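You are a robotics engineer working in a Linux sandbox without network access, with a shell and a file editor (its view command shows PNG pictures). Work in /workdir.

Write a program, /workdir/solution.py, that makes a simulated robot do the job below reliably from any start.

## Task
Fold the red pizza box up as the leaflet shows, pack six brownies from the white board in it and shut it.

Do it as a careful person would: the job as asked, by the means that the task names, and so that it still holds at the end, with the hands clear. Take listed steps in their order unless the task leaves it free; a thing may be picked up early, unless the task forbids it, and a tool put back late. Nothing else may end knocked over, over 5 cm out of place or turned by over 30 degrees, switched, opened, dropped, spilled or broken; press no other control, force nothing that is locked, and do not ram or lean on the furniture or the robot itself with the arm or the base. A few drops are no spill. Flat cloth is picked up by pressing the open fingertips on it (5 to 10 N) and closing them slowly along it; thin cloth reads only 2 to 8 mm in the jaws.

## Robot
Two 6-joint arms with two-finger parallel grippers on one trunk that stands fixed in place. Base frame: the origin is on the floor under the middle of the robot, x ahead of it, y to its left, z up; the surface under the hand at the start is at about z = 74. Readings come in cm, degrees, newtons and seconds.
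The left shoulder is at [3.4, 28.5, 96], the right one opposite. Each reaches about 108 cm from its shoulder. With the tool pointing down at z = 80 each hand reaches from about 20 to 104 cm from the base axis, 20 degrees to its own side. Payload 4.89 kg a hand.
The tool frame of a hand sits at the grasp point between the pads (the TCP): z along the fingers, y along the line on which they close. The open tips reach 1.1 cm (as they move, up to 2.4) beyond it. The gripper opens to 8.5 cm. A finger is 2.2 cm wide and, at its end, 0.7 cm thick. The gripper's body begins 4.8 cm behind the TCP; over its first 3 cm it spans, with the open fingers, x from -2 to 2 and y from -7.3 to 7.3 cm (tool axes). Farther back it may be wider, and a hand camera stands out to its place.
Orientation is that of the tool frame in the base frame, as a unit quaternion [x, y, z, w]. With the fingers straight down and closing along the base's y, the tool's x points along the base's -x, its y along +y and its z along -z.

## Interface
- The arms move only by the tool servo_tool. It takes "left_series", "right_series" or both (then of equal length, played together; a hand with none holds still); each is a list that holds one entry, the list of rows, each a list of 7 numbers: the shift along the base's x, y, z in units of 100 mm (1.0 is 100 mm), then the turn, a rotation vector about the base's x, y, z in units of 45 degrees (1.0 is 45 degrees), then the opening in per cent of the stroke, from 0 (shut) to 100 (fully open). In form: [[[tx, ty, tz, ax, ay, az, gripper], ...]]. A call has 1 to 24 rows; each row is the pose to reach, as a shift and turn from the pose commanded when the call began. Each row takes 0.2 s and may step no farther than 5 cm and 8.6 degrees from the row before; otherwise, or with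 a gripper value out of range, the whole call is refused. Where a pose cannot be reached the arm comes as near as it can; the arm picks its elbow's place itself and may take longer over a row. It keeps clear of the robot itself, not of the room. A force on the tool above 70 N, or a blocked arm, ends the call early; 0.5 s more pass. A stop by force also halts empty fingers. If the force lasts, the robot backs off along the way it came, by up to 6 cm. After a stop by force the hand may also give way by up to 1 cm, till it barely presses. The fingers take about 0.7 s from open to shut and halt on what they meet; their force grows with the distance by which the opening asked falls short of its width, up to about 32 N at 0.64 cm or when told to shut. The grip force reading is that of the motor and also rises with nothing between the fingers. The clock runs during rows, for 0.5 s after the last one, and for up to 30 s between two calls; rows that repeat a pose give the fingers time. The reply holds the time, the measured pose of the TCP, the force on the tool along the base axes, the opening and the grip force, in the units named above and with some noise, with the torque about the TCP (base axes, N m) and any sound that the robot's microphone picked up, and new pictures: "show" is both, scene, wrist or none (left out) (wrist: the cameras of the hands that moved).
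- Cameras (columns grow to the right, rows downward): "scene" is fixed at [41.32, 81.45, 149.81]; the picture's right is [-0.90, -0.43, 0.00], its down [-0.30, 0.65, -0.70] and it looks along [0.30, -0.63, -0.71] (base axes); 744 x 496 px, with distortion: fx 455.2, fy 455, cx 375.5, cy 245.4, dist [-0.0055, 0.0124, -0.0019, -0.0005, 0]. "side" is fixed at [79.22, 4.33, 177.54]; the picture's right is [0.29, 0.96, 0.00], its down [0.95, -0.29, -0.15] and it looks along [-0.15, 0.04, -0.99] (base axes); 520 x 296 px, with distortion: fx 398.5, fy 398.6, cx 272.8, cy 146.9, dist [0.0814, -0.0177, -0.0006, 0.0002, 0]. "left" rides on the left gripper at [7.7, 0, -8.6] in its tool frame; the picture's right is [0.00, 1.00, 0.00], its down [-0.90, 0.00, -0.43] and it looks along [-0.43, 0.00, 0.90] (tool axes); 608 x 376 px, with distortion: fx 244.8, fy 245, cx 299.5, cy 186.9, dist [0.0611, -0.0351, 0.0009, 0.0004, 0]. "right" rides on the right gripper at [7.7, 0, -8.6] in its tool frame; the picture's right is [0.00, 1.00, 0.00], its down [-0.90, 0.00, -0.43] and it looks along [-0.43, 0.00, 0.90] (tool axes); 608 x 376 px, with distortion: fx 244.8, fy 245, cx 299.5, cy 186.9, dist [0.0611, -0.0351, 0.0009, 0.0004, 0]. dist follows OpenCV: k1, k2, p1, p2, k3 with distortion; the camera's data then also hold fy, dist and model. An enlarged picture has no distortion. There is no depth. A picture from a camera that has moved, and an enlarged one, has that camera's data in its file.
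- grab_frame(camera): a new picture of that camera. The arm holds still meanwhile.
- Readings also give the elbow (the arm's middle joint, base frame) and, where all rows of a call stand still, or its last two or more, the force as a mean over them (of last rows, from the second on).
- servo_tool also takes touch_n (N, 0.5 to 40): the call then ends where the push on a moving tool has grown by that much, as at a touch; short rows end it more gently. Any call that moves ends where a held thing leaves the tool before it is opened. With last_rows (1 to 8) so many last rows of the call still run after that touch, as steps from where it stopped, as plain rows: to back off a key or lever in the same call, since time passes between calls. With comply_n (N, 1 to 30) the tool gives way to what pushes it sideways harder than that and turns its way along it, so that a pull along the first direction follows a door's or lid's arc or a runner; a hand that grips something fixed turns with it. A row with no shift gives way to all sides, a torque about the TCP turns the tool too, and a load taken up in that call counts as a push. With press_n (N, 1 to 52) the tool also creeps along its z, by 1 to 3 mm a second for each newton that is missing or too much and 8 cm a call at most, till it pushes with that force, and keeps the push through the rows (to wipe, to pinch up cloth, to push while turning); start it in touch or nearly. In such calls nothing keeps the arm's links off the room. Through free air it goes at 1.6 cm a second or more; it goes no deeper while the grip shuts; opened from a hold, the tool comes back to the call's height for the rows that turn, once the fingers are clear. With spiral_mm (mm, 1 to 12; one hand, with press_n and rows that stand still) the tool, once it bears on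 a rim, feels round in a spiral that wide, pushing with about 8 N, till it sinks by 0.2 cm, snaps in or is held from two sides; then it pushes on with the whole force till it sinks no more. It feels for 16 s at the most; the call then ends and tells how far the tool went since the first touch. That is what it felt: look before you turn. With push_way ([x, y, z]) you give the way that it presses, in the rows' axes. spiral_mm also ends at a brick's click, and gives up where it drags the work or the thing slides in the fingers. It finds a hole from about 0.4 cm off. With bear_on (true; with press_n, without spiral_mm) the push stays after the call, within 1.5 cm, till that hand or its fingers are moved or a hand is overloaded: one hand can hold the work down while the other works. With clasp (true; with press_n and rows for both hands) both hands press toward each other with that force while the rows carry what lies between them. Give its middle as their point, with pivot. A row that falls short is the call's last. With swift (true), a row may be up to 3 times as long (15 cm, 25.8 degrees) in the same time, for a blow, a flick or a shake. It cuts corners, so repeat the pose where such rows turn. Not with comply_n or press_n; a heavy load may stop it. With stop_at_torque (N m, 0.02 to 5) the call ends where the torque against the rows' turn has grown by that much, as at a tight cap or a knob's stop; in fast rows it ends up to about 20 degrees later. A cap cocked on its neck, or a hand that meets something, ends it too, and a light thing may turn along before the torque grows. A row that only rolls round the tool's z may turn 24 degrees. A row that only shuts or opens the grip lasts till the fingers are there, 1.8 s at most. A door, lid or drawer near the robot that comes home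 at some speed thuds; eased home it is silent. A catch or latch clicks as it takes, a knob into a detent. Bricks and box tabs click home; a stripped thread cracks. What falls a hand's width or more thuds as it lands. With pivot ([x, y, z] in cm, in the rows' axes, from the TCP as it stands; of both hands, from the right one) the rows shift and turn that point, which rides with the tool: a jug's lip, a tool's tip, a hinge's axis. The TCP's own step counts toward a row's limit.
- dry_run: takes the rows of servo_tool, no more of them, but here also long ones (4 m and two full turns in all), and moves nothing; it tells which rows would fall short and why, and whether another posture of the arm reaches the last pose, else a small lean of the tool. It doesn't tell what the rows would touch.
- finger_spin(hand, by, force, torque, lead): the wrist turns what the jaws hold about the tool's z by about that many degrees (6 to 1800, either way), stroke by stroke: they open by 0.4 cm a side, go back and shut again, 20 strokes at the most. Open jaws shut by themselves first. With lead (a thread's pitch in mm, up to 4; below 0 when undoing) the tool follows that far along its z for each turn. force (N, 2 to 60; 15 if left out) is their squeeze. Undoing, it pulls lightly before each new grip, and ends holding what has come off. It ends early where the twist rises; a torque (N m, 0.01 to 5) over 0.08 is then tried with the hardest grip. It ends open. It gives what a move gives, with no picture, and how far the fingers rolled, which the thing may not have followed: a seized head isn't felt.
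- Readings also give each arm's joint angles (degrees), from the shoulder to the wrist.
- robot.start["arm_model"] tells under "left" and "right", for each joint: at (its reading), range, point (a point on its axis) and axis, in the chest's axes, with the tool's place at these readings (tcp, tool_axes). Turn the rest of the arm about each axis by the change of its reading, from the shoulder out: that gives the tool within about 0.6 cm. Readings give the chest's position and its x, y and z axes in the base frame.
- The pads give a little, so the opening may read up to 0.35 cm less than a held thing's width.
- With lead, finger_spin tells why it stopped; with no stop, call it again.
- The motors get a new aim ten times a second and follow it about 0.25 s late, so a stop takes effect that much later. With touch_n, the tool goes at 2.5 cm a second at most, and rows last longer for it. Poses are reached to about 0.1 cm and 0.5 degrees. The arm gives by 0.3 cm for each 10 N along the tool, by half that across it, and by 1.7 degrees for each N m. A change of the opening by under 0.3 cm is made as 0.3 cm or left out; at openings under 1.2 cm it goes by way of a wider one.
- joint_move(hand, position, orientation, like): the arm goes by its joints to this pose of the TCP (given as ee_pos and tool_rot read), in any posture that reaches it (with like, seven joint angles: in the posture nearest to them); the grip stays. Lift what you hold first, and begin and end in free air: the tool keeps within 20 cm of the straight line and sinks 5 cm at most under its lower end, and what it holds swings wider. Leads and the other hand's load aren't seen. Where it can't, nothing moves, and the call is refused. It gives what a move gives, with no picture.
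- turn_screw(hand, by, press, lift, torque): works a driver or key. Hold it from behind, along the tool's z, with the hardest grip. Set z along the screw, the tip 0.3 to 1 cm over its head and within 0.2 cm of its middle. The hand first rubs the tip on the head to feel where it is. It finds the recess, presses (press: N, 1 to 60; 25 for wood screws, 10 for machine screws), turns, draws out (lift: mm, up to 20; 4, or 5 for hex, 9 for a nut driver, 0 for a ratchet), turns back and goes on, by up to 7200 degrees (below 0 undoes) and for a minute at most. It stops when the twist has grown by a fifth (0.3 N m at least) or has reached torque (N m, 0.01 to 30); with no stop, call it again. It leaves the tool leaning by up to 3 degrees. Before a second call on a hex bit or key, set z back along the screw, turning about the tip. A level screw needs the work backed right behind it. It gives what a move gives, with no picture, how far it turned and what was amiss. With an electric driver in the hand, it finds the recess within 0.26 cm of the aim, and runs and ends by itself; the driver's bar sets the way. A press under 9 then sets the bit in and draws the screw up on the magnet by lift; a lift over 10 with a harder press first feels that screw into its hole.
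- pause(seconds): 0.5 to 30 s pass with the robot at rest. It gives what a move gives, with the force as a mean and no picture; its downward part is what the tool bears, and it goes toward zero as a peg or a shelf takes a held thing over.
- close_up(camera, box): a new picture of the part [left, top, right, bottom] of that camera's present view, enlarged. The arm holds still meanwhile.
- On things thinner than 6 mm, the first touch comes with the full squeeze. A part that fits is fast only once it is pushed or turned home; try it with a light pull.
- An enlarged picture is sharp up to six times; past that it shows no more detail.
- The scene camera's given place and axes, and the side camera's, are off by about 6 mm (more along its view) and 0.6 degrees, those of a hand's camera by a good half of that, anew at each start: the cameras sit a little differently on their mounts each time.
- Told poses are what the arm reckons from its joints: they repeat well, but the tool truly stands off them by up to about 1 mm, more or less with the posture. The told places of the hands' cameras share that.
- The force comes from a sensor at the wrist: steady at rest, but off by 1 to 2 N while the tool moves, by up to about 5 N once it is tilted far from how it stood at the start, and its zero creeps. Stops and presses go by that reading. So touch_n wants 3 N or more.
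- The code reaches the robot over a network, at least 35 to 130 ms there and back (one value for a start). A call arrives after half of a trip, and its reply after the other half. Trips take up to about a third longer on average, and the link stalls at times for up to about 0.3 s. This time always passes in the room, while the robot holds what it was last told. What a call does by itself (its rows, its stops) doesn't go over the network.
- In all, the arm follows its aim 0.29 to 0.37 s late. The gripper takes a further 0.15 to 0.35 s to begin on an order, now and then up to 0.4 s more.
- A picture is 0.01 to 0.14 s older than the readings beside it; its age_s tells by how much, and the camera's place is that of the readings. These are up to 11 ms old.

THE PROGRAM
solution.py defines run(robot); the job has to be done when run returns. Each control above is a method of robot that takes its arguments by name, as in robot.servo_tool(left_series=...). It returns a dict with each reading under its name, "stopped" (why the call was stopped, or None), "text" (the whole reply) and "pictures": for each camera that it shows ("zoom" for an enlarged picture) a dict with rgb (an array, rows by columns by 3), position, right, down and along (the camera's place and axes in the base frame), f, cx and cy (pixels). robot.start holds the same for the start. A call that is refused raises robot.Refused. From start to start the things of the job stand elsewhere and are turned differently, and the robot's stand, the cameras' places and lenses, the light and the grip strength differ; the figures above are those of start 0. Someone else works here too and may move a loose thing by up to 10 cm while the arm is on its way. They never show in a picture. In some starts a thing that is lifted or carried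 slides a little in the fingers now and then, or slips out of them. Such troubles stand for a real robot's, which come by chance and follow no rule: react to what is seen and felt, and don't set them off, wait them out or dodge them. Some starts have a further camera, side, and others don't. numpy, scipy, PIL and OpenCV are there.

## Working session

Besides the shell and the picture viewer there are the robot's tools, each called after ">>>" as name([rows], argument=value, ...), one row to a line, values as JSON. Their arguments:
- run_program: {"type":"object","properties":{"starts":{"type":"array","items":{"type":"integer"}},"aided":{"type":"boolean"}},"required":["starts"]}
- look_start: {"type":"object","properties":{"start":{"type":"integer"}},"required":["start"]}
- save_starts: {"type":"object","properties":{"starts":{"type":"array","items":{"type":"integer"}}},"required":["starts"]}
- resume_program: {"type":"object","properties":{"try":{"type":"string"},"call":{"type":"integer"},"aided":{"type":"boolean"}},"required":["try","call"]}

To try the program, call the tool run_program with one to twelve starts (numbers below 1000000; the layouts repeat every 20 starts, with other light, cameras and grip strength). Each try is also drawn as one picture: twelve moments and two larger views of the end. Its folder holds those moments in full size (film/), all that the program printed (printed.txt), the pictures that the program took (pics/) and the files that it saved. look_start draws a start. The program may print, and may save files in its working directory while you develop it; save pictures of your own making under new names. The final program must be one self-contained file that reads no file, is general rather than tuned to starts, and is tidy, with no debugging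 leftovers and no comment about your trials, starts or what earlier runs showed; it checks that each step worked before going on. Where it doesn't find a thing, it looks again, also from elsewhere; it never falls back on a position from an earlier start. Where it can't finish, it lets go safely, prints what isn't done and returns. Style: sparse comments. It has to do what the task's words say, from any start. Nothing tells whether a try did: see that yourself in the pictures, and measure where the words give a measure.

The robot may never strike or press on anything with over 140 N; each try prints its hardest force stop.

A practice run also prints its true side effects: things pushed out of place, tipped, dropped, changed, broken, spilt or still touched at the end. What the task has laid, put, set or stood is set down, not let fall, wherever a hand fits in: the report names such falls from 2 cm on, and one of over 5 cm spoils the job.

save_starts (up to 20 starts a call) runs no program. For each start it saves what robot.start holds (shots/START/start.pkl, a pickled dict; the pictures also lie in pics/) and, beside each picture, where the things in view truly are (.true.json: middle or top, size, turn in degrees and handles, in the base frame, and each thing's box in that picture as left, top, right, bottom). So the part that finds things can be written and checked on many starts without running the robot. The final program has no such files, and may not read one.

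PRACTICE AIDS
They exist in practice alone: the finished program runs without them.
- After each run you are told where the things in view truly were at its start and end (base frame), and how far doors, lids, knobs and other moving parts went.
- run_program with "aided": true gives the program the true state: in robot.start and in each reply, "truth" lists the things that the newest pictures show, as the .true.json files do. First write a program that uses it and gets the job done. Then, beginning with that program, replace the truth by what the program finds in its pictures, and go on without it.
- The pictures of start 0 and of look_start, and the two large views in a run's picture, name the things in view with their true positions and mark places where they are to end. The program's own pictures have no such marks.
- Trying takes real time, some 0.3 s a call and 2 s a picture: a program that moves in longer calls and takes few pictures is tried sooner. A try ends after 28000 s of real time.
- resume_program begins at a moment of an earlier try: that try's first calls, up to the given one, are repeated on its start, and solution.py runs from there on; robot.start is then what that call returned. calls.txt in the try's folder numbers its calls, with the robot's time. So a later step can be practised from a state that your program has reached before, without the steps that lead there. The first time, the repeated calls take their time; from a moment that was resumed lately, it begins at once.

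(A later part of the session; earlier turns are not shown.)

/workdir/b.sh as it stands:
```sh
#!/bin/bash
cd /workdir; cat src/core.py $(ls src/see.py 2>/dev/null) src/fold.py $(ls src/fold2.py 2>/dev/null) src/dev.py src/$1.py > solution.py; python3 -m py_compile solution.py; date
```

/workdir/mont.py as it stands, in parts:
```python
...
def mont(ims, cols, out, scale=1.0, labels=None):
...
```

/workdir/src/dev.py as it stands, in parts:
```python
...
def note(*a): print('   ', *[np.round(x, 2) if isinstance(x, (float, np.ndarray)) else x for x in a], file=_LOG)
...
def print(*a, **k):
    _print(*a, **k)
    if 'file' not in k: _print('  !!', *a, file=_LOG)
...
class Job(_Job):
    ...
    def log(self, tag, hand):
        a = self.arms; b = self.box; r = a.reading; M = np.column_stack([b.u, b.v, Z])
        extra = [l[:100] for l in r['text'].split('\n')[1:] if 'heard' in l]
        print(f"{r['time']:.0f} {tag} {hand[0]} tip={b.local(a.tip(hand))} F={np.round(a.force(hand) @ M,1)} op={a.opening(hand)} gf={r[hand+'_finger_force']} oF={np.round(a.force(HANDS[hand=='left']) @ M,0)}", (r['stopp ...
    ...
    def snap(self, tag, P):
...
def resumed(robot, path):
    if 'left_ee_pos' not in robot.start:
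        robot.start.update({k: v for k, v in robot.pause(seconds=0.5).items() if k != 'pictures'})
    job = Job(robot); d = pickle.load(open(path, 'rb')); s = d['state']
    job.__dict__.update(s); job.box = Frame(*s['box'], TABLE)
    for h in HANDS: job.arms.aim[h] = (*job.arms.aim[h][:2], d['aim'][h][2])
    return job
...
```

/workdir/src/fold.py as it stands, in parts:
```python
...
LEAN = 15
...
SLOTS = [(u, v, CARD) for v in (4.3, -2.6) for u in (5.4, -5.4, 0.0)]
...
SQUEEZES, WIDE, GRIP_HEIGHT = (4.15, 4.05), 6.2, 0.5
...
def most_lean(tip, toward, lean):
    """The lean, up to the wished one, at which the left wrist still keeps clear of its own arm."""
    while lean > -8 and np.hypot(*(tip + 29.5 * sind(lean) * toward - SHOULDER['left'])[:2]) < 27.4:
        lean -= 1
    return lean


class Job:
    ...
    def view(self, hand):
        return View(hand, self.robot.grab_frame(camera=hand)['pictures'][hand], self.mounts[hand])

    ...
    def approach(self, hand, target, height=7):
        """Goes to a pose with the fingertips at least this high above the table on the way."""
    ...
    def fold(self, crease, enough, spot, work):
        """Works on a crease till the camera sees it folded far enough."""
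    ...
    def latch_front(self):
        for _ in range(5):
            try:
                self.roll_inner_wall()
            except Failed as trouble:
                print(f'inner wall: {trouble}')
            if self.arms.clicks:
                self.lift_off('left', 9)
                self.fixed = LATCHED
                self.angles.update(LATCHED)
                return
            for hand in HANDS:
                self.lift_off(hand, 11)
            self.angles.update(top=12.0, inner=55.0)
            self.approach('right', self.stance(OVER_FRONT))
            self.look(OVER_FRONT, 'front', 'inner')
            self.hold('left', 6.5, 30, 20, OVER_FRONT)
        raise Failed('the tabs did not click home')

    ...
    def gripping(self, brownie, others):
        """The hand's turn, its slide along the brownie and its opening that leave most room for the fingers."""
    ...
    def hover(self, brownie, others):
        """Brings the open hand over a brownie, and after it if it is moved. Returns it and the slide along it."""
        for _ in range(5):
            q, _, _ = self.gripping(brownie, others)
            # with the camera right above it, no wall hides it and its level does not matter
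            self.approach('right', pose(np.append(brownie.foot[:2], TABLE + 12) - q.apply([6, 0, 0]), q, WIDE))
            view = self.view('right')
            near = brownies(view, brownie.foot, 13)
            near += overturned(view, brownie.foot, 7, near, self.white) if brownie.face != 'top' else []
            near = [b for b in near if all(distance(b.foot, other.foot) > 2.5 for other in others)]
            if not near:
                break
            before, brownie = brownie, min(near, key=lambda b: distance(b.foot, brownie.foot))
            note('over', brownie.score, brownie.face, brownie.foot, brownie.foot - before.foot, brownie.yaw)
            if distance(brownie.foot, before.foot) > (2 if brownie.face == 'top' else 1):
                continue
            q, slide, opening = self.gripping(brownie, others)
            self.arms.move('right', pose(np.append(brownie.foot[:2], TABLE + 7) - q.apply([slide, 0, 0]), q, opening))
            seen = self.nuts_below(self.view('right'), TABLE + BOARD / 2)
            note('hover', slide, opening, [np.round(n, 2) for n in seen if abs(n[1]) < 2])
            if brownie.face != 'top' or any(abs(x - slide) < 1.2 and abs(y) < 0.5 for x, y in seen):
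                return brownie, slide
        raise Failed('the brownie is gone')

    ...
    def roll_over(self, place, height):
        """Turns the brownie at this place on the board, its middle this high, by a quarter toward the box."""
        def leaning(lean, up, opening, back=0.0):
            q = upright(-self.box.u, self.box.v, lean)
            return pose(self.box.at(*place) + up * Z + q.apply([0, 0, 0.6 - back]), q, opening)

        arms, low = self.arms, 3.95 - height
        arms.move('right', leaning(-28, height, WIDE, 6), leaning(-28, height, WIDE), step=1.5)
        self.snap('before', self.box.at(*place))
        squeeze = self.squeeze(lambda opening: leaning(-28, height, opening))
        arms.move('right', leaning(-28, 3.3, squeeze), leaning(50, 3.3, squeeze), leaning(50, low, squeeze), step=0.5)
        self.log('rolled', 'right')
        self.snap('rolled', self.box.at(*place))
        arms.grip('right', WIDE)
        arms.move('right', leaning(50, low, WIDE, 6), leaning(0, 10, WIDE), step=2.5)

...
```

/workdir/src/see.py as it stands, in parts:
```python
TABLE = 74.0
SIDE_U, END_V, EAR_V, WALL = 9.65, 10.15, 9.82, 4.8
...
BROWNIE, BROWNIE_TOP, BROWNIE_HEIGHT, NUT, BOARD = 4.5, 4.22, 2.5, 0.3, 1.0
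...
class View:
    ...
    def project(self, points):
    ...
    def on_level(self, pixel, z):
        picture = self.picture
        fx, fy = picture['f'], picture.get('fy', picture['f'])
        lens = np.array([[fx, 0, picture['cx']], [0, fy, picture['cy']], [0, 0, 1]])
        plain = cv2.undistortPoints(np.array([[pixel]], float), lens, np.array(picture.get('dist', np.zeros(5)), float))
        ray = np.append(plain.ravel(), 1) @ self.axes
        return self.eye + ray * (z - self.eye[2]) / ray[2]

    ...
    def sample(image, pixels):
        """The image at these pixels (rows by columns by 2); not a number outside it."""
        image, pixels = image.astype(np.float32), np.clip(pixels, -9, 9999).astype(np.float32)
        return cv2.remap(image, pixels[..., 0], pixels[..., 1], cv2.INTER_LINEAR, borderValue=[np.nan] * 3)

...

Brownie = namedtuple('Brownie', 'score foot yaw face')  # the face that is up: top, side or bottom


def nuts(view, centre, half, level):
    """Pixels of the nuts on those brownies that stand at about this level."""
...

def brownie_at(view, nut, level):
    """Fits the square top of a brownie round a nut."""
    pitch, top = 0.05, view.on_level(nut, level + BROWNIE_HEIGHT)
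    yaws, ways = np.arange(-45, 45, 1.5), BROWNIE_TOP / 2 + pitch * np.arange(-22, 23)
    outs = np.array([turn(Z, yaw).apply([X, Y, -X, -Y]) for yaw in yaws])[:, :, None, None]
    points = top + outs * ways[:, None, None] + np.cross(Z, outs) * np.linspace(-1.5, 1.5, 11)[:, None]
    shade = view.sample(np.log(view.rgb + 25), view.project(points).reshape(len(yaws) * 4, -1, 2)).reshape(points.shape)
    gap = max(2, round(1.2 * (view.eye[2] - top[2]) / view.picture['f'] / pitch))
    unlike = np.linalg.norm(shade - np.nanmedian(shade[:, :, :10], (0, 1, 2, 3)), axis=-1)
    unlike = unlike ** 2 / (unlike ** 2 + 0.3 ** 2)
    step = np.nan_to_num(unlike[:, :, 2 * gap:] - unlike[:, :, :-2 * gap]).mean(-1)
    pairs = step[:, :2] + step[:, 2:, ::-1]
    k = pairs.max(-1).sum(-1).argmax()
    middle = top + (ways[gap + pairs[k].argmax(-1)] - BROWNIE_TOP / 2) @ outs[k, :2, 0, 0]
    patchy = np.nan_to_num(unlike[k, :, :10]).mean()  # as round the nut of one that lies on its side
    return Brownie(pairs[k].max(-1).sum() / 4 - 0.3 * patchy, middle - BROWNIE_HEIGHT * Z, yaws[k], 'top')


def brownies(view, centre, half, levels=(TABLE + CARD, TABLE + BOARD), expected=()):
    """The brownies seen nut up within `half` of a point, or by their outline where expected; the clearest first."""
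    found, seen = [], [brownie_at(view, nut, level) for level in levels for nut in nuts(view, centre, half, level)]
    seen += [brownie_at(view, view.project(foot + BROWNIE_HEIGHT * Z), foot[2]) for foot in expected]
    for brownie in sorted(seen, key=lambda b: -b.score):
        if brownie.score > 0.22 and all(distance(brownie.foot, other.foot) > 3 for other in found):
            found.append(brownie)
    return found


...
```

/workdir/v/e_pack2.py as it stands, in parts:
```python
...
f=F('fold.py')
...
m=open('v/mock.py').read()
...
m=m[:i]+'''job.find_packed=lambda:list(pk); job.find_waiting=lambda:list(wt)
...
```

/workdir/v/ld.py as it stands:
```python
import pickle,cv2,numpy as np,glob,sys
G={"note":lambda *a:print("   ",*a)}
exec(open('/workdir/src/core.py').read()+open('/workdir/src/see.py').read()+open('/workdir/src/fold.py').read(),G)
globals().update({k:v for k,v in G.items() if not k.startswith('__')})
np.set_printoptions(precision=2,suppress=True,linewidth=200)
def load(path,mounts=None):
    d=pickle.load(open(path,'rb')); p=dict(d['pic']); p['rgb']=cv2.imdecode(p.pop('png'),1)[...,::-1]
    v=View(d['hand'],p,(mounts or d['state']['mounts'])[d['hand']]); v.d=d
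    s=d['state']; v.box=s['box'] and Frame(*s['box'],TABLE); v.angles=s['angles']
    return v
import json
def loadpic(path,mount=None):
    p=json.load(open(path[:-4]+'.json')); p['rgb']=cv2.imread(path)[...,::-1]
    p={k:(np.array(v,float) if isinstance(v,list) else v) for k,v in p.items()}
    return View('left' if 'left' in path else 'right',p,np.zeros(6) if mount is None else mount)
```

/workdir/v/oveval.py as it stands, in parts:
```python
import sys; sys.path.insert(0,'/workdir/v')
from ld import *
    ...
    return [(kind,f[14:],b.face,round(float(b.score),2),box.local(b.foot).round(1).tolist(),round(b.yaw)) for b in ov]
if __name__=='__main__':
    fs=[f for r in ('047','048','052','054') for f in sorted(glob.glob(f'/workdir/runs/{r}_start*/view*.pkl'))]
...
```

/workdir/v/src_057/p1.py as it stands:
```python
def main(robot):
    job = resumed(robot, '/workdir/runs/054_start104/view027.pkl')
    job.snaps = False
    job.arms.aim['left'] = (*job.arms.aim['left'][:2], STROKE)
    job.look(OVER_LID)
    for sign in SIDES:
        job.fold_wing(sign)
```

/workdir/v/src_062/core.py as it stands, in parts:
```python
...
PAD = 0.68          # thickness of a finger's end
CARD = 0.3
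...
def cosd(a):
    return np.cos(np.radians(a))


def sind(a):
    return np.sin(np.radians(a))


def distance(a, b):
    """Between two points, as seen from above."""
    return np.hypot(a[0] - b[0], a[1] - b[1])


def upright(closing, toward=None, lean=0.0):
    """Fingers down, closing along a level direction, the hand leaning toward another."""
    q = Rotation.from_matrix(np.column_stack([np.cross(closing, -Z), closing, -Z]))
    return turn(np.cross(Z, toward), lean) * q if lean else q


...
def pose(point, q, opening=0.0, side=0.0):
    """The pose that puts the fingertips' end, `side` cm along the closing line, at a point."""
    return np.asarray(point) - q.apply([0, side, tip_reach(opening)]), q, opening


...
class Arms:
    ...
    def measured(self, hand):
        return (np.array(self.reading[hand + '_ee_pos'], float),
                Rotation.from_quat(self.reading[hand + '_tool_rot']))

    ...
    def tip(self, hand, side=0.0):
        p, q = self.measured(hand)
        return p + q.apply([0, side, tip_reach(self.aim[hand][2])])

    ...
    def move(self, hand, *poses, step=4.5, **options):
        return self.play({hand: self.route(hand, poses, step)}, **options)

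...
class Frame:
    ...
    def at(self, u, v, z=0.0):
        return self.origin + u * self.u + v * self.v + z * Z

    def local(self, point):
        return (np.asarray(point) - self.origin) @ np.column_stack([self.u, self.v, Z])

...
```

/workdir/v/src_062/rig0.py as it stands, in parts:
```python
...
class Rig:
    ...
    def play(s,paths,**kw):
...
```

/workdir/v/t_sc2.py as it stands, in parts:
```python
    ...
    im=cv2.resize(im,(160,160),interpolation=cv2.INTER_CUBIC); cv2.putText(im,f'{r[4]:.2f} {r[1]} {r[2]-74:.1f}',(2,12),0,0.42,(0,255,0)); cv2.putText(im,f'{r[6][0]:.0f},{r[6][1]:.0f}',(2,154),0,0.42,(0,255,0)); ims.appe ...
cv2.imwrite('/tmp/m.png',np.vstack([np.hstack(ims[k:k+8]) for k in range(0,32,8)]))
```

```bash
cd /workdir && cat > v/topeval5.py <<'E'
import sys; sys.path.insert(0,'/workdir/v'); sys.path.insert(0,'/workdir')
from ld import *
from multiprocessing import Pool
src=open('/workdir/src/see.py').read()
a=src.index('def brownie_at'); b=src.index('def brownies')
VAR={'now':np.eye(3),'c2':np.array([[.58,.58,.58],[1.5,-1.5,0],[0,1.5,-1.5]]),'c3':np.array([[.5,.5,.5],[2.2,-2.2,0],[0,2.2,-2.2]]),'gb':np.array([[.58,.58,.58],[.7,0,-.7],[1.5,-3,1.5]])}
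F={}
for n,M in VAR.items():
    g=dict(G); g['M']=M; exec(src[a:b].replace("np.log(view.rgb + 25)","np.log(view.rgb + 25) @ M.T"),g); F[n]=g['brownie_at']
def one(f):
    d=pickle.load(open(f,'rb'))
    if d['hand']!='right' or d['state']['angles']['back']<15: return []
    v=load(f); box=v.box; out=[]
    e=box.local(v.eye); op=d['aim']['right'][2]
    kind='floor' if abs(e[2]-27.7)<1 and op>8 else 'hover' if abs(e[2]-22.5)<0.6 and abs(op-6.2)<0.1 else 'board' if op>8 and abs(e[2]-30.5)<1.5 else None
    if not kind: return []
    c,h,levels={'floor':(box.origin,11,[74.3]),'hover':(v.eye,7,[74.3,75]),'board':(v.eye+8*X,28,[74.3,75])}[kind]
    ns=nuts(v,c,h,levels[-1]); cand=[(n,'nut') for n in ns]
    if kind=='floor': cand+=[(v.project(box.at(*s)+2.5*Z),'slot') for s in SLOTS if all(np.linalg.norm(v.project(box.at(*s)+2.5*Z)-n)>22 for n in ns)]
    for n,t in cand:
        p=box.local(v.on_level(n,77))
        if (kind=='board' and p[1]>-10) or (kind=='floor' and (abs(p[0])>8.6 or abs(p[1])>9.1)): continue
        s=[max(fn(v,n,l).score for l in levels) for fn in F.values()]
        x,y=np.round(n).astype(int); r=int(4.5*245/(v.eye[2]-77))
        im=cv2.copyMakeBorder(np.ascontiguousarray(v.picture['rgb'][...,::-1]),200,200,200,200,0)[y+200-r:y+200+r,x+200-r:x+200+r]
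        out.append((kind,t,f[14:],s,cv2.resize(im,(110,110)) if min(s)<0.33 else None))
    return out
if __name__=='__main__':
    fs=[f for r in ('047_start13','048_start20','048_start36','054_start104','063_*') for f in sorted(glob.glob(f'/workdir/runs/{r}/view*.pkl'))]
    fs=[f for f in fs if not('063_start23' in f and int(f[-7:-4])>105)]
    with Pool(2) as p: R=[x for o in p.map(one,fs,8) for x in o]
    pickle.dump(R,open('/tmp/t5.pkl','wb'))
    from mont import mont
    S=np.array([r[3] for r in R if r[1]=='slot']); print('slots',len(S),np.sort(S,0)[-8:].T)
    N=sorted([r for r in R if r[1]=='nut' and r[4] is not None and max(r[3])>0.1],key=lambda r:-r[3][2]); print(len(N), 'of', sum(r[1]=='nut' for r in R))
    N=N[:112]
    ims=[]
    for r in N:
        im=cv2.copyMakeBorder(r[4],0,14,0,6,0); cv2.putText(im,' '.join(f'{max(0,round(100*s))}' for s in r[3]),(1,121),cv2.FONT_HERSHEY_SIMPLEX,0.42,(0,255,255),1); ims.append(im)
    mont(ims,14,'/tmp/m.png')
E
time python3 v/topeval5.py 2>&1 | grep -v Warn | tail
```

```text
slots 659 [[0.11 0.11 0.11 0.12 0.12 0.15 0.2  0.34]
 [0.12 0.13 0.14 0.14 0.15 0.19 0.19 0.36]
 [0.14 0.16 0.17 0.17 0.18 0.19 0.2  0.35]
 [0.12 0.13 0.15 0.15 0.16 0.19 0.19 0.36]]
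58 of 1581
real	1m41.525s
user	3m16.898s
sys	0m3.277s
```

View /tmp/m.png

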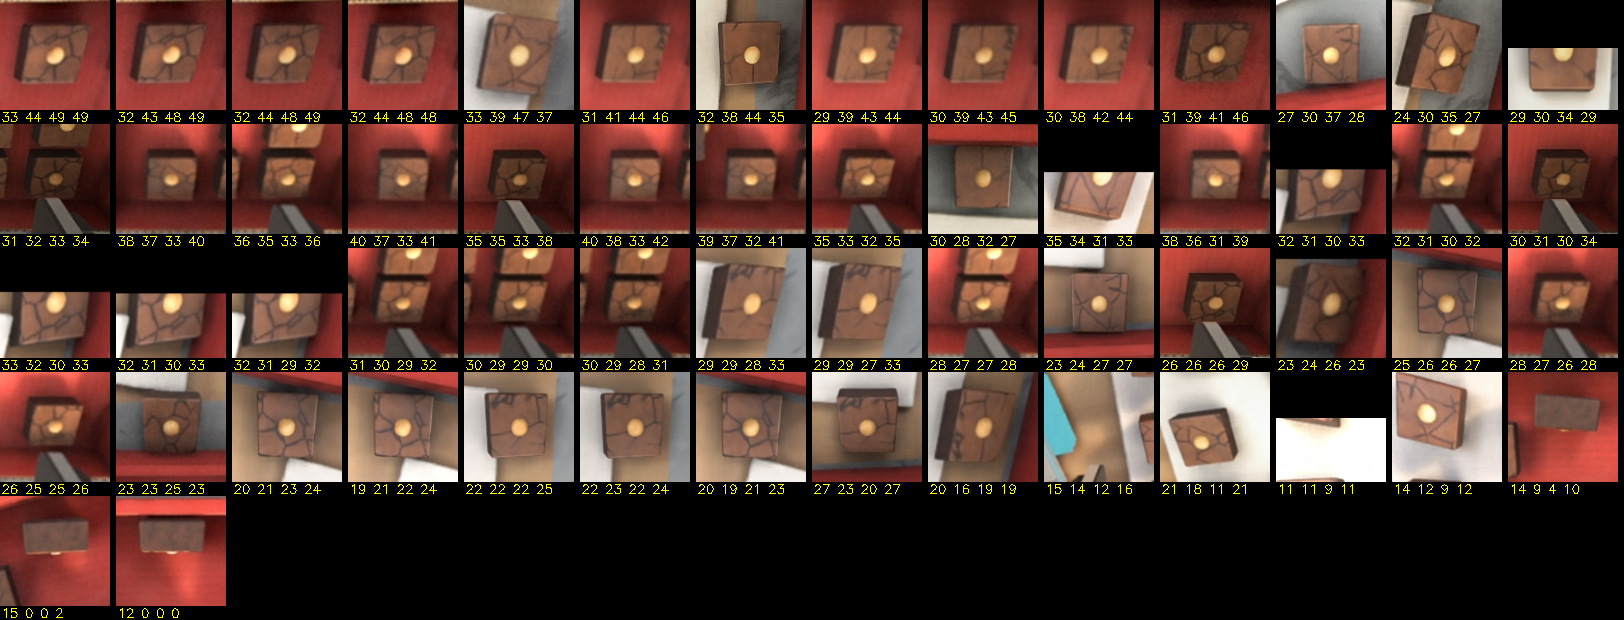

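```bash
cd /workdir && python3 - <<'E'
s=open('src/see.py').read()
s=s.replace("""    shade = view.sample(np.log(view.rgb + 25), view.project(points).reshape(len(yaws) * 4, -1, 2)).reshape(points.shape)
""","""    shade = view.sample(np.log(view.rgb + 25) @ TINTS.T, view.project(points).reshape(len(yaws) * 4, -1, 2))
    shade = shade.reshape(points.shape)
""")
s=s.replace("""Brownie = namedtuple('Brownie', 'score foot yaw face')  # the face that is up: top, side or bottom
""","""Brownie = namedtuple('Brownie', 'score foot yaw face')  # the face that is up: top, side or bottom
TINTS = np.array([(0.58, 0.58, 0.58), (0.7, 0, -0.7), (1.5, -3, 1.5)])  # the last tells crust from wood and card
""")
s=s.replace("""    found, seen = [], [brownie_at(view, nut, level) for level in levels for nut in nuts(view, centre, half, level)]
    seen += [brownie_at(view, view.project(foot + BROWNIE_HEIGHT * Z), foot[2]) for foot in expected]
    for brownie in sorted(seen, key=lambda b: -b.score):
        if brownie.score > 0.22 and all(distance(brownie.foot, other.foot) > 3 for other in found):
""","""    by_nut = [brownie_at(view, nut, level) for level in levels for nut in nuts(view, centre, half, level)]
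    by_outline = [brownie_at(view, view.project(foot + BROWNIE_HEIGHT * Z), foot[2]) for foot in expected]
    found, seen = [], [b for b in by_nut if b.score > 0.18] + [b for b in by_outline if b.score > 0.24]
    for brownie in sorted(seen, key=lambda b: -b.score):
        if all(distance(brownie.foot, other.foot) > 3 for other in found):
""")
open('src/see.py','w').write(s)
s=open('src/fold.py').read()
s=s.replace("""        for _ in range(5):
            q, _, _ = self.gripping(brownie, others)
            # with the camera right above it, no wall hides it and its level does not matter
            self.approach('right', pose(np.append(brownie.foot[:2], TABLE + 12) - q.apply([6, 0, 0]), q, WIDE))
""","""        offsets = [6, 9.5, 2.5]  # with the camera about above it, no wall hides it and its level does not matter
        for _ in range(5):
            q, _, _ = self.gripping(brownie, others)
            self.approach('right', pose(np.append(brownie.foot[:2], TABLE + 12) - offsets[0] * q.apply(X), q, WIDE))
""")
s=s.replace("""            if not near:
                break
            before, brownie""","""            if not near:
                offsets.append(offsets.pop(0))
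                continue
            before, brownie""")
s=s.replace("""        arms.move('right', leaning(-28, 3.3, squeeze), leaning(50, 3.3, squeeze), leaning(50, low, squeeze), step=0.5)
""","""        arms.move('right', leaning(-28, 3.5, squeeze), leaning(50, 3.5, squeeze), step=0.5)
        arms.move('right', leaning(50, low, squeeze), step=0.2, touch_n=3)
""")
open('src/fold.py','w').write(s)
E
sed -n '286,400p' src/fold.py; grep -n -B6 -A3 "passed its limit" runs/063_start21/log.txt runs/063_start25/log.txt | cut -c1-190 | sed 's/runs.063_start//' | head -60
```

```text
        height = min(tip[2] - hinge[2] + CARD / 2 * cosd(angle), length)
        felt = (tip - hinge) @ out - np.sqrt(length ** 2 - height ** 2)
        note('felt', felt, lean)
        if abs(felt) > 2.0 or arms.force(hand) @ out < 0.3 * push:
            raise Failed('the edge slipped off the finger')
        return hinge + felt * out

    def crease(self, hand, hinge, out, closing, length, push, lean):
        """Carries a flat flap upright by its edge and lets it spring half way back. Returns the felt hinge."""
        hinge = self.lift_edge(hand, hinge, out, closing, length, push, lean)

        def on_edge(a, extra):
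            r = length + extra
            point = hinge + (r * cosd(a) + CARD / 2 * sind(a) - 0.4) * out + (r * sind(a) - CARD / 2 * cosd(a)) * Z
            return pose(point, upright(closing, out, lean), side=-PAD * np.sign(closing @ out))

        self.arms.move(hand, *[on_edge(a, -0.25) for a in (42, 52, 62, 72, 82, 82)],
                       on_edge(68, 0.6), on_edge(45, 1.3), on_edge(35, 2.0))
        return hinge

    def draw_out(self, end):
        """Where a flap ends right at the table's edge, the finger catches on that: slides the box a little past it."""
        arms, hand, inside = self.arms, self.holder[0], end[0] - self.edge
        note('inside', inside)
        if -0.5 < inside < 1.2:
            arms.move(hand, arms.shifted(hand, -(inside + 1.1) * X), step=0.3, press_n=20, push_way=[0, 0, -1])
            self.log('drawn', hand)

    def fold_flap(self, crease, hinge, out, closing, length, push, peak, seconds):
        """Bends a flap well past its mark with the back of a left finger, since it springs back."""
        arms, side = self.arms, -PAD * np.sign(closing @ out)
        lean = most_lean(hinge + (length + 0.9 + PAD) * out, out, LEAN)

        def finger(outward, up, lean):
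            return pose(hinge + outward * out + up * Z, upright(closing, out, lean), side=side)

        if self.angles[crease] < 22:
            try:
                hinge = self.crease('left', hinge, out, closing, length, push, lean)
            except Failed:
                self.lift_off('left')
                self.draw_out(hinge + length * out)
                raise
        else:
            self.approach('left', finger(length + 0.9, 7, lean))
        angles = np.linspace(44, peak, int(peak / 10))
        leans = np.interp(angles, [50, 100, 135, 170], [lean, min(LEAN, lean + 8), min(LEAN, lean + 8), 2])
        arms.move('left', finger(length + 0.9, 0.65, min(lean, 0)), step=2)  # upright, the knuckles take least room
        arms.move('left', *[finger(*finger_on_flap(a, length, length - 1.2, lean), lean)
                            for a, lean in zip(angles, leans)], step=1.0)
        self.log('peak', 'left')
        arms.wait(seconds)
        arms.move('left', arms.shifted('left', (6.5 - arms.tip('left')[2] + hinge[2]) * Z), step=1.0)

    def fold_wall(self, sign):
        def work(_):
            box = self.box
            self.fold_flap(name, box.at(sign * SIDE_U, 1.0, CARD / 2), sign * box.u, box.u, WALL, 18, 133, 5)

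        name = f'{SIDES[sign]} wall'
        self.fold(name, 66, OVER_BACK._replace(u=6 * sign), work)

    def bare_lid(self):
        """Combs off the lid whatever hangs over it, so that it is not dragged along."""
        for _ in range(3):
            view = self.look(OVER_LID._replace(u=5))
            box, points = self.box, hidden(view, self.box, self.angles)
            note('hidden', len(points))
            if len(points) < 8:
                return
            middle = points.mean(0)
            way, across = max((box.u, box.v), (-box.u, box.v), (box.v, box.u),
                              key=lambda ways: (middle - box.at(0, 26)) @ ways[0])
            first, last = np.sort((points - middle) @ way)[[0, -1]]
            for offset in (-3.75, -1.25, 1.25, 3.75):
                start, *stroke = [pose(middle + offset * across + along * way + up * Z, upright(across))
                                  for along, up in ((first - 3.3, 0.18), (last + 3, 0.18), (first - 2, 1.2))]
                self.approach('left', start, 2)
                self.arms.move('left', *stroke, step=0.8)
                self.log('combed', 'left')

    def work_place(self, gap):
        """Square to the table and near its edge, but not too near the robot, there is room for a hand on every side."""
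        return Frame(max(self.edge + 12.4, 46.5), self.board_reach + gap, 0, TABLE)

    def fold_walls(self):
        self.hold('right', -3.5, 42, 30, OVER_BACK)
        self.bare_lid()
        self.fold_wall(-1)
        self.shift_box('left', self.work_place(25.2), OVER_BACK)
        if not self.holder:
            self.hold('right', -3.5, 42, 30, OVER_BACK)
        self.fold_wall(1)

    def fold_ear(self, su, sv, spot, peak, seconds, enough):
        """Sweeps the shut fingertips round the crease of the ear at this corner."""
        def work(attempt):
            box, path = self.box, []
            lean = most_lean(box.at(su * 13.8, sv * 12.5), -box.u, 0)
            q = turn(box.v, -lean) * self.stance(spot)[1]
            for a in (-28, *np.linspace(0, peak + 4 * attempt, 11)):
                u = SIDE_U + np.interp(a, [0, 60], [1.0, 0.4]) - 3.8 * sind(a) + 1.45 * cosd(a)
                v = EAR_V + 3.8 * cosd(a) + 1.45 * sind(a)
                path.append(pose(box.at(su * u, sv * v, 2.4), q))
            self.approach(spot.hand, path[0])
            self.arms.move(spot.hand, *path[1:], *path[-1:] * (5 * seconds))
            self.log('ear', spot.hand)
            self.arms.move(spot.hand, path[-3], (path[-3][0] + 4.6 * Z, *path[-3][1:]))

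        self.fold(f"{SIDES[su]} {'back' if sv > 0 else 'front'} ear", enough, spot, work)

    def fold_ears(self):
        for su in (1, -1):
            self.fold_ear(su, 1, OVER_BACK, 168, 3, 87)
        self.lift_off('right')
21/log.txt-12-24 look#11 l [56.44 30.44] -3.4 q=205/224=0.92 d=0.04  
21/log.txt-13-    hidden 0
21/log.txt-14-28 card l tip=[-8.86  1.01  0.34] F=[ 0.1 -0.3  0.3] op=0.0 gf=18.6 oF=[-1.  5. 41.] stopped in row 6 (left hand): the force on the tool changed 
21/log.txt-15-32 table l tip=[-14.97   0.94   0.02] F=[-4.7  0.8  6. ] op=0.0 gf=18.1 oF=[-1.  5. 41.] 
21/log.txt-16-33 edge l tip=[-14.87   0.93   0.02] F=[-16.1   1.9  10.3] op=0.0 gf=18.2 oF=[-1.  5. 41.] 
21/log.txt-17-    inside 2.07
21/log.txt:18:  !! near wall: stopped in row 9 (right hand): the force on the tool passed its limit at 70 N (the readings are from after the stop); the commanded pose is now th
21/log.txt-19-39 look#12 l [56.98 30.26] -4.2 q=143/177=0.81 d=0.07  NW=0/nan
21/log.txt-20-44 bear r tip=[-0.37 -3.57  0.79] F=[-2.7  4.4 42.2] op=3.31 gf=5.5 oF=[-1. -1. -0.] 
21/log.txt-21-48 card l tip=[-8.72  0.95  0.29] F=[ 0.5 -0.7  0.6] op=0.0 gf=18.7 oF=[-3.  4. 42.] stopped in row 6 (left hand): the force on the tool changed 
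21/log.txt-22-52 table l tip=[-15.01   1.03   0.05] F=[-5.3  0.8  7.1] op=0.0 gf=19.2 oF=[-3.  4. 42.] 
21/log.txt-23-53 edge l tip=[-14.89   1.01   0.03] F=[-16.7   1.   10.3] op=0.0 gf=18.8 oF=[-2.  5. 41.] 
21/log.txt-24-    inside 2.64
21/log.txt:25:  !! near wall: stopped in row 10 (right hand): the force on the tool passed its limit at 70 N (the readings are from after the stop); the commanded pose is now t
21/log.txt-26-59 look#13 l [57.52 30.09] -5.0 q=146/178=0.82 d=0.07  NW=0/nan
21/log.txt-27-64 bear r tip=[-0.84 -3.5   0.81] F=[-4.1  7.9 40.8] op=3.31 gf=5.1 oF=[ 0. -0.  0.] 
21/log.txt-28-68 card l tip=[-8.81  0.96  0.31] F=[ 0.5 -0.4  0.6] op=0.0 gf=18.1 oF=[-5.  7. 43.] stopped in row 6 (left hand): the force on the tool changed 
21/log.txt-29-71 table l tip=[-15.04   1.02   0.02] F=[-5.3 -0.1  7.1] op=0.0 gf=17.9 oF=[-4.  7. 42.] 
21/log.txt-30-72 edge l tip=[-14.92   1.01  -0.  ] F=[-15.1   0.9  10.3] op=0.0 gf=18.3 oF=[-3.  7. 42.] 
21/log.txt-31-    inside 3.21
21/log.txt:32:  !! near wall: stopped in row 8 (right hand): the force on the tool passed its limit at 70 N (the readings are from after the stop); the commanded pose is now th
21/log.txt-33-78 look#14 l [57.91 29.78] -5.8 q=149/182=0.82 d=0.07  NW=1/nan
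21/log.txt-34-83 bear r tip=[-1.16 -3.42  0.79] F=[-6.5  5.7 42. ] op=3.36 gf=6.0 oF=[-0. -0. -0.] 
21/log.txt-35-87 card l tip=[-8.69  1.06  0.29] F=[ 0.7 -1.5  2.3] op=0.0 gf=17.6 oF=[-6.  6. 42.] stopped in row 6 (left hand): the force on the tool changed 
--
25/log.txt-12-23 look#11 l [61.05 13.59] 0.0 q=201/219=0.92 d=0.04  
25/log.txt-13-    hidden 0
25/log.txt-14-27 card l tip=[-8.8   1.    0.32] F=[ 0.5 -0.5  1.3] op=0.0 gf=18.4 oF=[-1.  5. 41.] stopped in row 6 (left hand): the force on the tool changed 
25/log.txt-15-31 table l tip=[-14.93   0.96  -0.14] F=[-2.1 -1.1  0.5] op=0.0 gf=18.4 oF=[-2.  5. 41.] 
25/log.txt-16-32 edge l tip=[-14.78   0.98  -0.12] F=[-14.7  -0.9   3. ] op=0.0 gf=18.0 oF=[ 0.  5. 40.] 
25/log.txt-17-    inside -3.4
25/log.txt:18:  !! near wall: stopped in row 4 (right hand): the force on the tool passed its limit at 70 N (the readings are from after the stop); the commanded pose is now th
25/log.txt-19-39 look#12 l [61.48 13.52] -0.8 q=144/177=0.81 d=0.07  NW=-1/nan
25/log.txt-20-44 bear r tip=[-0.3  -3.51  0.79] F=[-0.6  6.8 41.7] op=3.24 gf=6.5 oF=[ 0. -0. -0.] 
25/log.txt-21-48 card l tip=[-8.85  0.97  0.32] F=[ 1.  -0.1  1. ] op=0.0 gf=18.2 oF=[-0.  6. 42.] stopped in row 6 (left hand): the force on the tool changed 
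```

```bash
cd /workdir && sed -n 28,50p runs/063_start21/calls.txt | tr '\n' ';'; sed -n 1,14p runs/063_start21/log.txt | cut -c1-160; sed -n 35,42p runs/063_start21/log.txt | cut -c1-160
```

```text
28 35.3 s servo_tool;29 36.6 s servo_tool;30 37.5 s servo_tool;31 39.1 s servo_tool;32 39.2 s grab_frame;33 40.5 s servo_tool;34 41.9 s servo_tool;35 43.8 s servo_tool;36 46.6 s servo_tool;37 48.4 s servo_tool;38 50.2 s servo_tool;39 51.7 s servo_tool;40 53.1 s servo_tool;41 55.5 s servo_tool;42 56.8 s servo_tool;43 57.6 s servo_tool;44 59.3 s servo_tool;45 59.4 s grab_frame;46 60.6 s servo_tool;47 62.0 s servo_tool;48 63.8 s servo_tool;49 65.9 s servo_tool;50 67.6 s servo_tool;3 look#1 l [56.45 29.91] -3.5 q=235/249=0.94 d=0.99  
    survey [60.45 -8.68 75.  ] 1.59
7 look#3 l [56.27 29.99] -3.5 q=264/264=1.00 d=0.97  
9 look#5 l [56.06 30.03] -3.4 q=236/251=0.94 d=0.98  
12 look#7 l [55.85 30.43] -3.5 q=175/189=0.93 d=1.01  
12 look#7 l [56.45 30.44] -3.3 q=1250/1308=0.96 d=0.04  
    rise 548.09 8.94
    edge 40.0
17 look#9 l [56.45 30.45] -3.4 q=147/162=0.91 d=0.07  
22 bear r tip=[-0.07 -3.55  0.8 ] F=[-1.6  4.9 40.8] op=3.28 gf=4.9 oF=[0. 0. 0.] 
22 look#10 l [56.48 30.46] -3.4 q=136/162=0.84 d=0.07  
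24 look#11 l [56.44 30.44] -3.4 q=205/224=0.92 d=0.04  
    hidden 0
28 card l tip=[-8.86  1.01  0.34] F=[ 0.1 -0.3  0.3] op=0.0 gf=18.6 oF=[-1.  5. 41.] stopped in row 6 (left hand): the force on the tool changed 
87 card l tip=[-8.69  1.06  0.29] F=[ 0.7 -1.5  2.3] op=0.0 gf=17.6 oF=[-6.  6. 42.] stopped in row 6 (left hand): the force on the tool changed 
91 table l tip=[-15.     1.02   0.02] F=[-3.1 -0.7  7.1] op=0.0 gf=17.2 oF=[-6.  6. 42.] 
92 edge l tip=[-14.87   1.     0.01] F=[-15.5   0.3   9.6] op=0.0 gf=17.5 oF=[-5.  6. 41.] 
95 risen l tip=[-13.42   1.01   2.09] F=[-17.3   0.2   3.4] op=0.0 gf=17.2 oF=[ 4.  3. 40.] 
    felt -1.13 15
103 peak l tip=[-7.14  0.99  2.9 ] F=[-10.7  -0.2   4.6] op=0.0 gf=17.3 oF=[ 5.  2. 42.] 
112 look#15 l [58.64 29.48] -6.9 q=108/143=0.76 d=0.08  NW=74/nan
117 wall held l tip=[-10.1    4.01   2.43] F=[1.3 1.4 2.1] op=0.32 gf=17.4 oF=[ 3.  1. 43.] 
```

```bash
cd /workdir && sed -n 22,28p runs/063_start21/calls.txt | tr '\n' ';'; cat > src/p1.py <<'E'
def main(robot):
    job = resumed(robot, '/workdir/runs/063_start21/view011.pkl'); arms = job.arms; box = job.box
    arms.aim['left'] = (*arms.aim['left'][:2], 0.0)
    hand, out, closing, length, push = 'left', -box.u, box.u, WALL, 18
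    hinge = box.at(-SIDE_U, 1, CARD / 2); side = -PAD * np.sign(closing @ out); angle = 32
    lean = most_lean(hinge + (length + 0.9 + PAD) * out, out, LEAN); overhang = min(-5, lean)
    press = dict(press_n=push, push_way=[float(c) for c in -out])
    start = arms.tip(hand, side) + arms.aim[hand][0] - arms.measured(hand)[0]
    rows = [pose(start + length * sind(a) * Z - out * length * (1 - cosd(a)),
                 upright(closing, out, np.interp(a, [0, 10, angle], [overhang, min(0, lean), lean])), side=side)
            for a in (1, 2.5, 4.5, 7, 10, 13, 16, 20, 24, 28, angle)]
    job.half = 9; last = arms.aim[hand]
    job.log('start', 'left'); job.log('start', 'right')
    for k, row in enumerate(rows):
        p, q, _ = arms.aim[hand]
        try: arms.play({hand: [(p + row[0] - last[0], row[1], 0.0)]}, **press)
        except Failed as e: print(e)
        last = row
        job.log(f'row{k}', 'left'); job.log(f'row{k}', 'right'); note(arms.reading['right_torque'])
        if k in (3, 6, 9): job.snap(f'row{k}', box.at(-8, 0, 1))
E
./b.sh p1
```

```text
22 23.6 s grab_frame;23 26.5 s servo_tool;24 28.2 s servo_tool;25 30.1 s servo_tool;26 31.5 s servo_tool;27 33.0 s servo_tool;28 35.3 s servo_tool;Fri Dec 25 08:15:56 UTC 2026
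```

```bash
cd /workdir && ls && cat b.sh final.py && wc -l src/*.py && ls runs | tail -15
```

```text
__pycache__
b.sh
final.py
geo.py
mont.py
pics
poses.pkl
runs
shots
show.sh
solution.py
src
start0
v
#!/bin/bash
cd /workdir; cat src/core.py $(ls src/see.py 2>/dev/null) src/fold.py $(ls src/fold2.py 2>/dev/null) src/dev.py src/$1.py > solution.py; python3 -m py_compile solution.py; date
import re,ast,sys
text='\n\n\n'.join(open(f'/workdir/src/{n}.py').read().strip('\n') for n in ('core','see','fold'))+'\n'
lines=[l for l in text.split('\n') if not re.match(r'\s*(self\.(log|snap|compare)|note)\(',l)]
text='\n'.join(lines); tree=ast.parse(text)
open(sys.argv[1] if len(sys.argv)>1 else '/workdir/solution.py','w').write(text)
loads=[n.id for n in ast.walk(tree) if isinstance(n,ast.Name) and isinstance(n.ctx,ast.Load)]+[n.attr for n in ast.walk(tree) if isinstance(n,ast.Attribute) and isinstance(n.ctx,ast.Load)]
for n in ast.walk(tree):
    if isinstance(n,(ast.FunctionDef,ast.ClassDef)) and n.name not in loads and n.name not in('run','__init__'): print('unused def',n.name)
    if isinstance(n,ast.Attribute) and isinstance(n.ctx,ast.Store) and n.attr not in loads: print('unused attr',n.attr)
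    if isinstance(n,ast.FunctionDef):
        L={m.id for m in ast.walk(n) if isinstance(m,ast.Name) and isinstance(m.ctx,ast.Load)}
        for m in ast.walk(n):
            if isinstance(m,ast.Name) and isinstance(m.ctx,ast.Store) and m.id not in L and m.id!='_': print('unused var',n.name,m.id)
        for a in n.args.args:
            if a.arg not in L and a.arg!='_': print('unused arg',n.name,a.arg)
for n in tree.body:
    if isinstance(n,ast.Assign):
        for m in ast.walk(n.targets[0]):
            if isinstance(m,ast.Name) and m.id not in loads: print('unused const',m.id)
print(len(lines),'lines; over 125:',[(i+1,len(l)) for i,l in enumerate(lines) if len(l)>125])
   196 src/core.py
    63 src/dev.py
    28 src/drops.py
    31 src/e1.py
    25 src/e2.py
    25 src/e3.py
    35 src/e4.py
    38 src/e5.py
    31 src/e6.py
    31 src/e7.py
   925 src/fold.py
     1 src/m0.py
    69 src/m1.py
    13 src/m2.py
    49 src/m3.py
    20 src/p1.py
    68 src/rig0.py
   351 src/see.py
    25 src/tap.py
  2024 total
063_start209
063_start21
063_start22
063_start23
063_start24
063_start25
063_start26
063_start27
063_start28
064_start21
064_start22
064_start23
064_start24
064_start25
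064_start26
```

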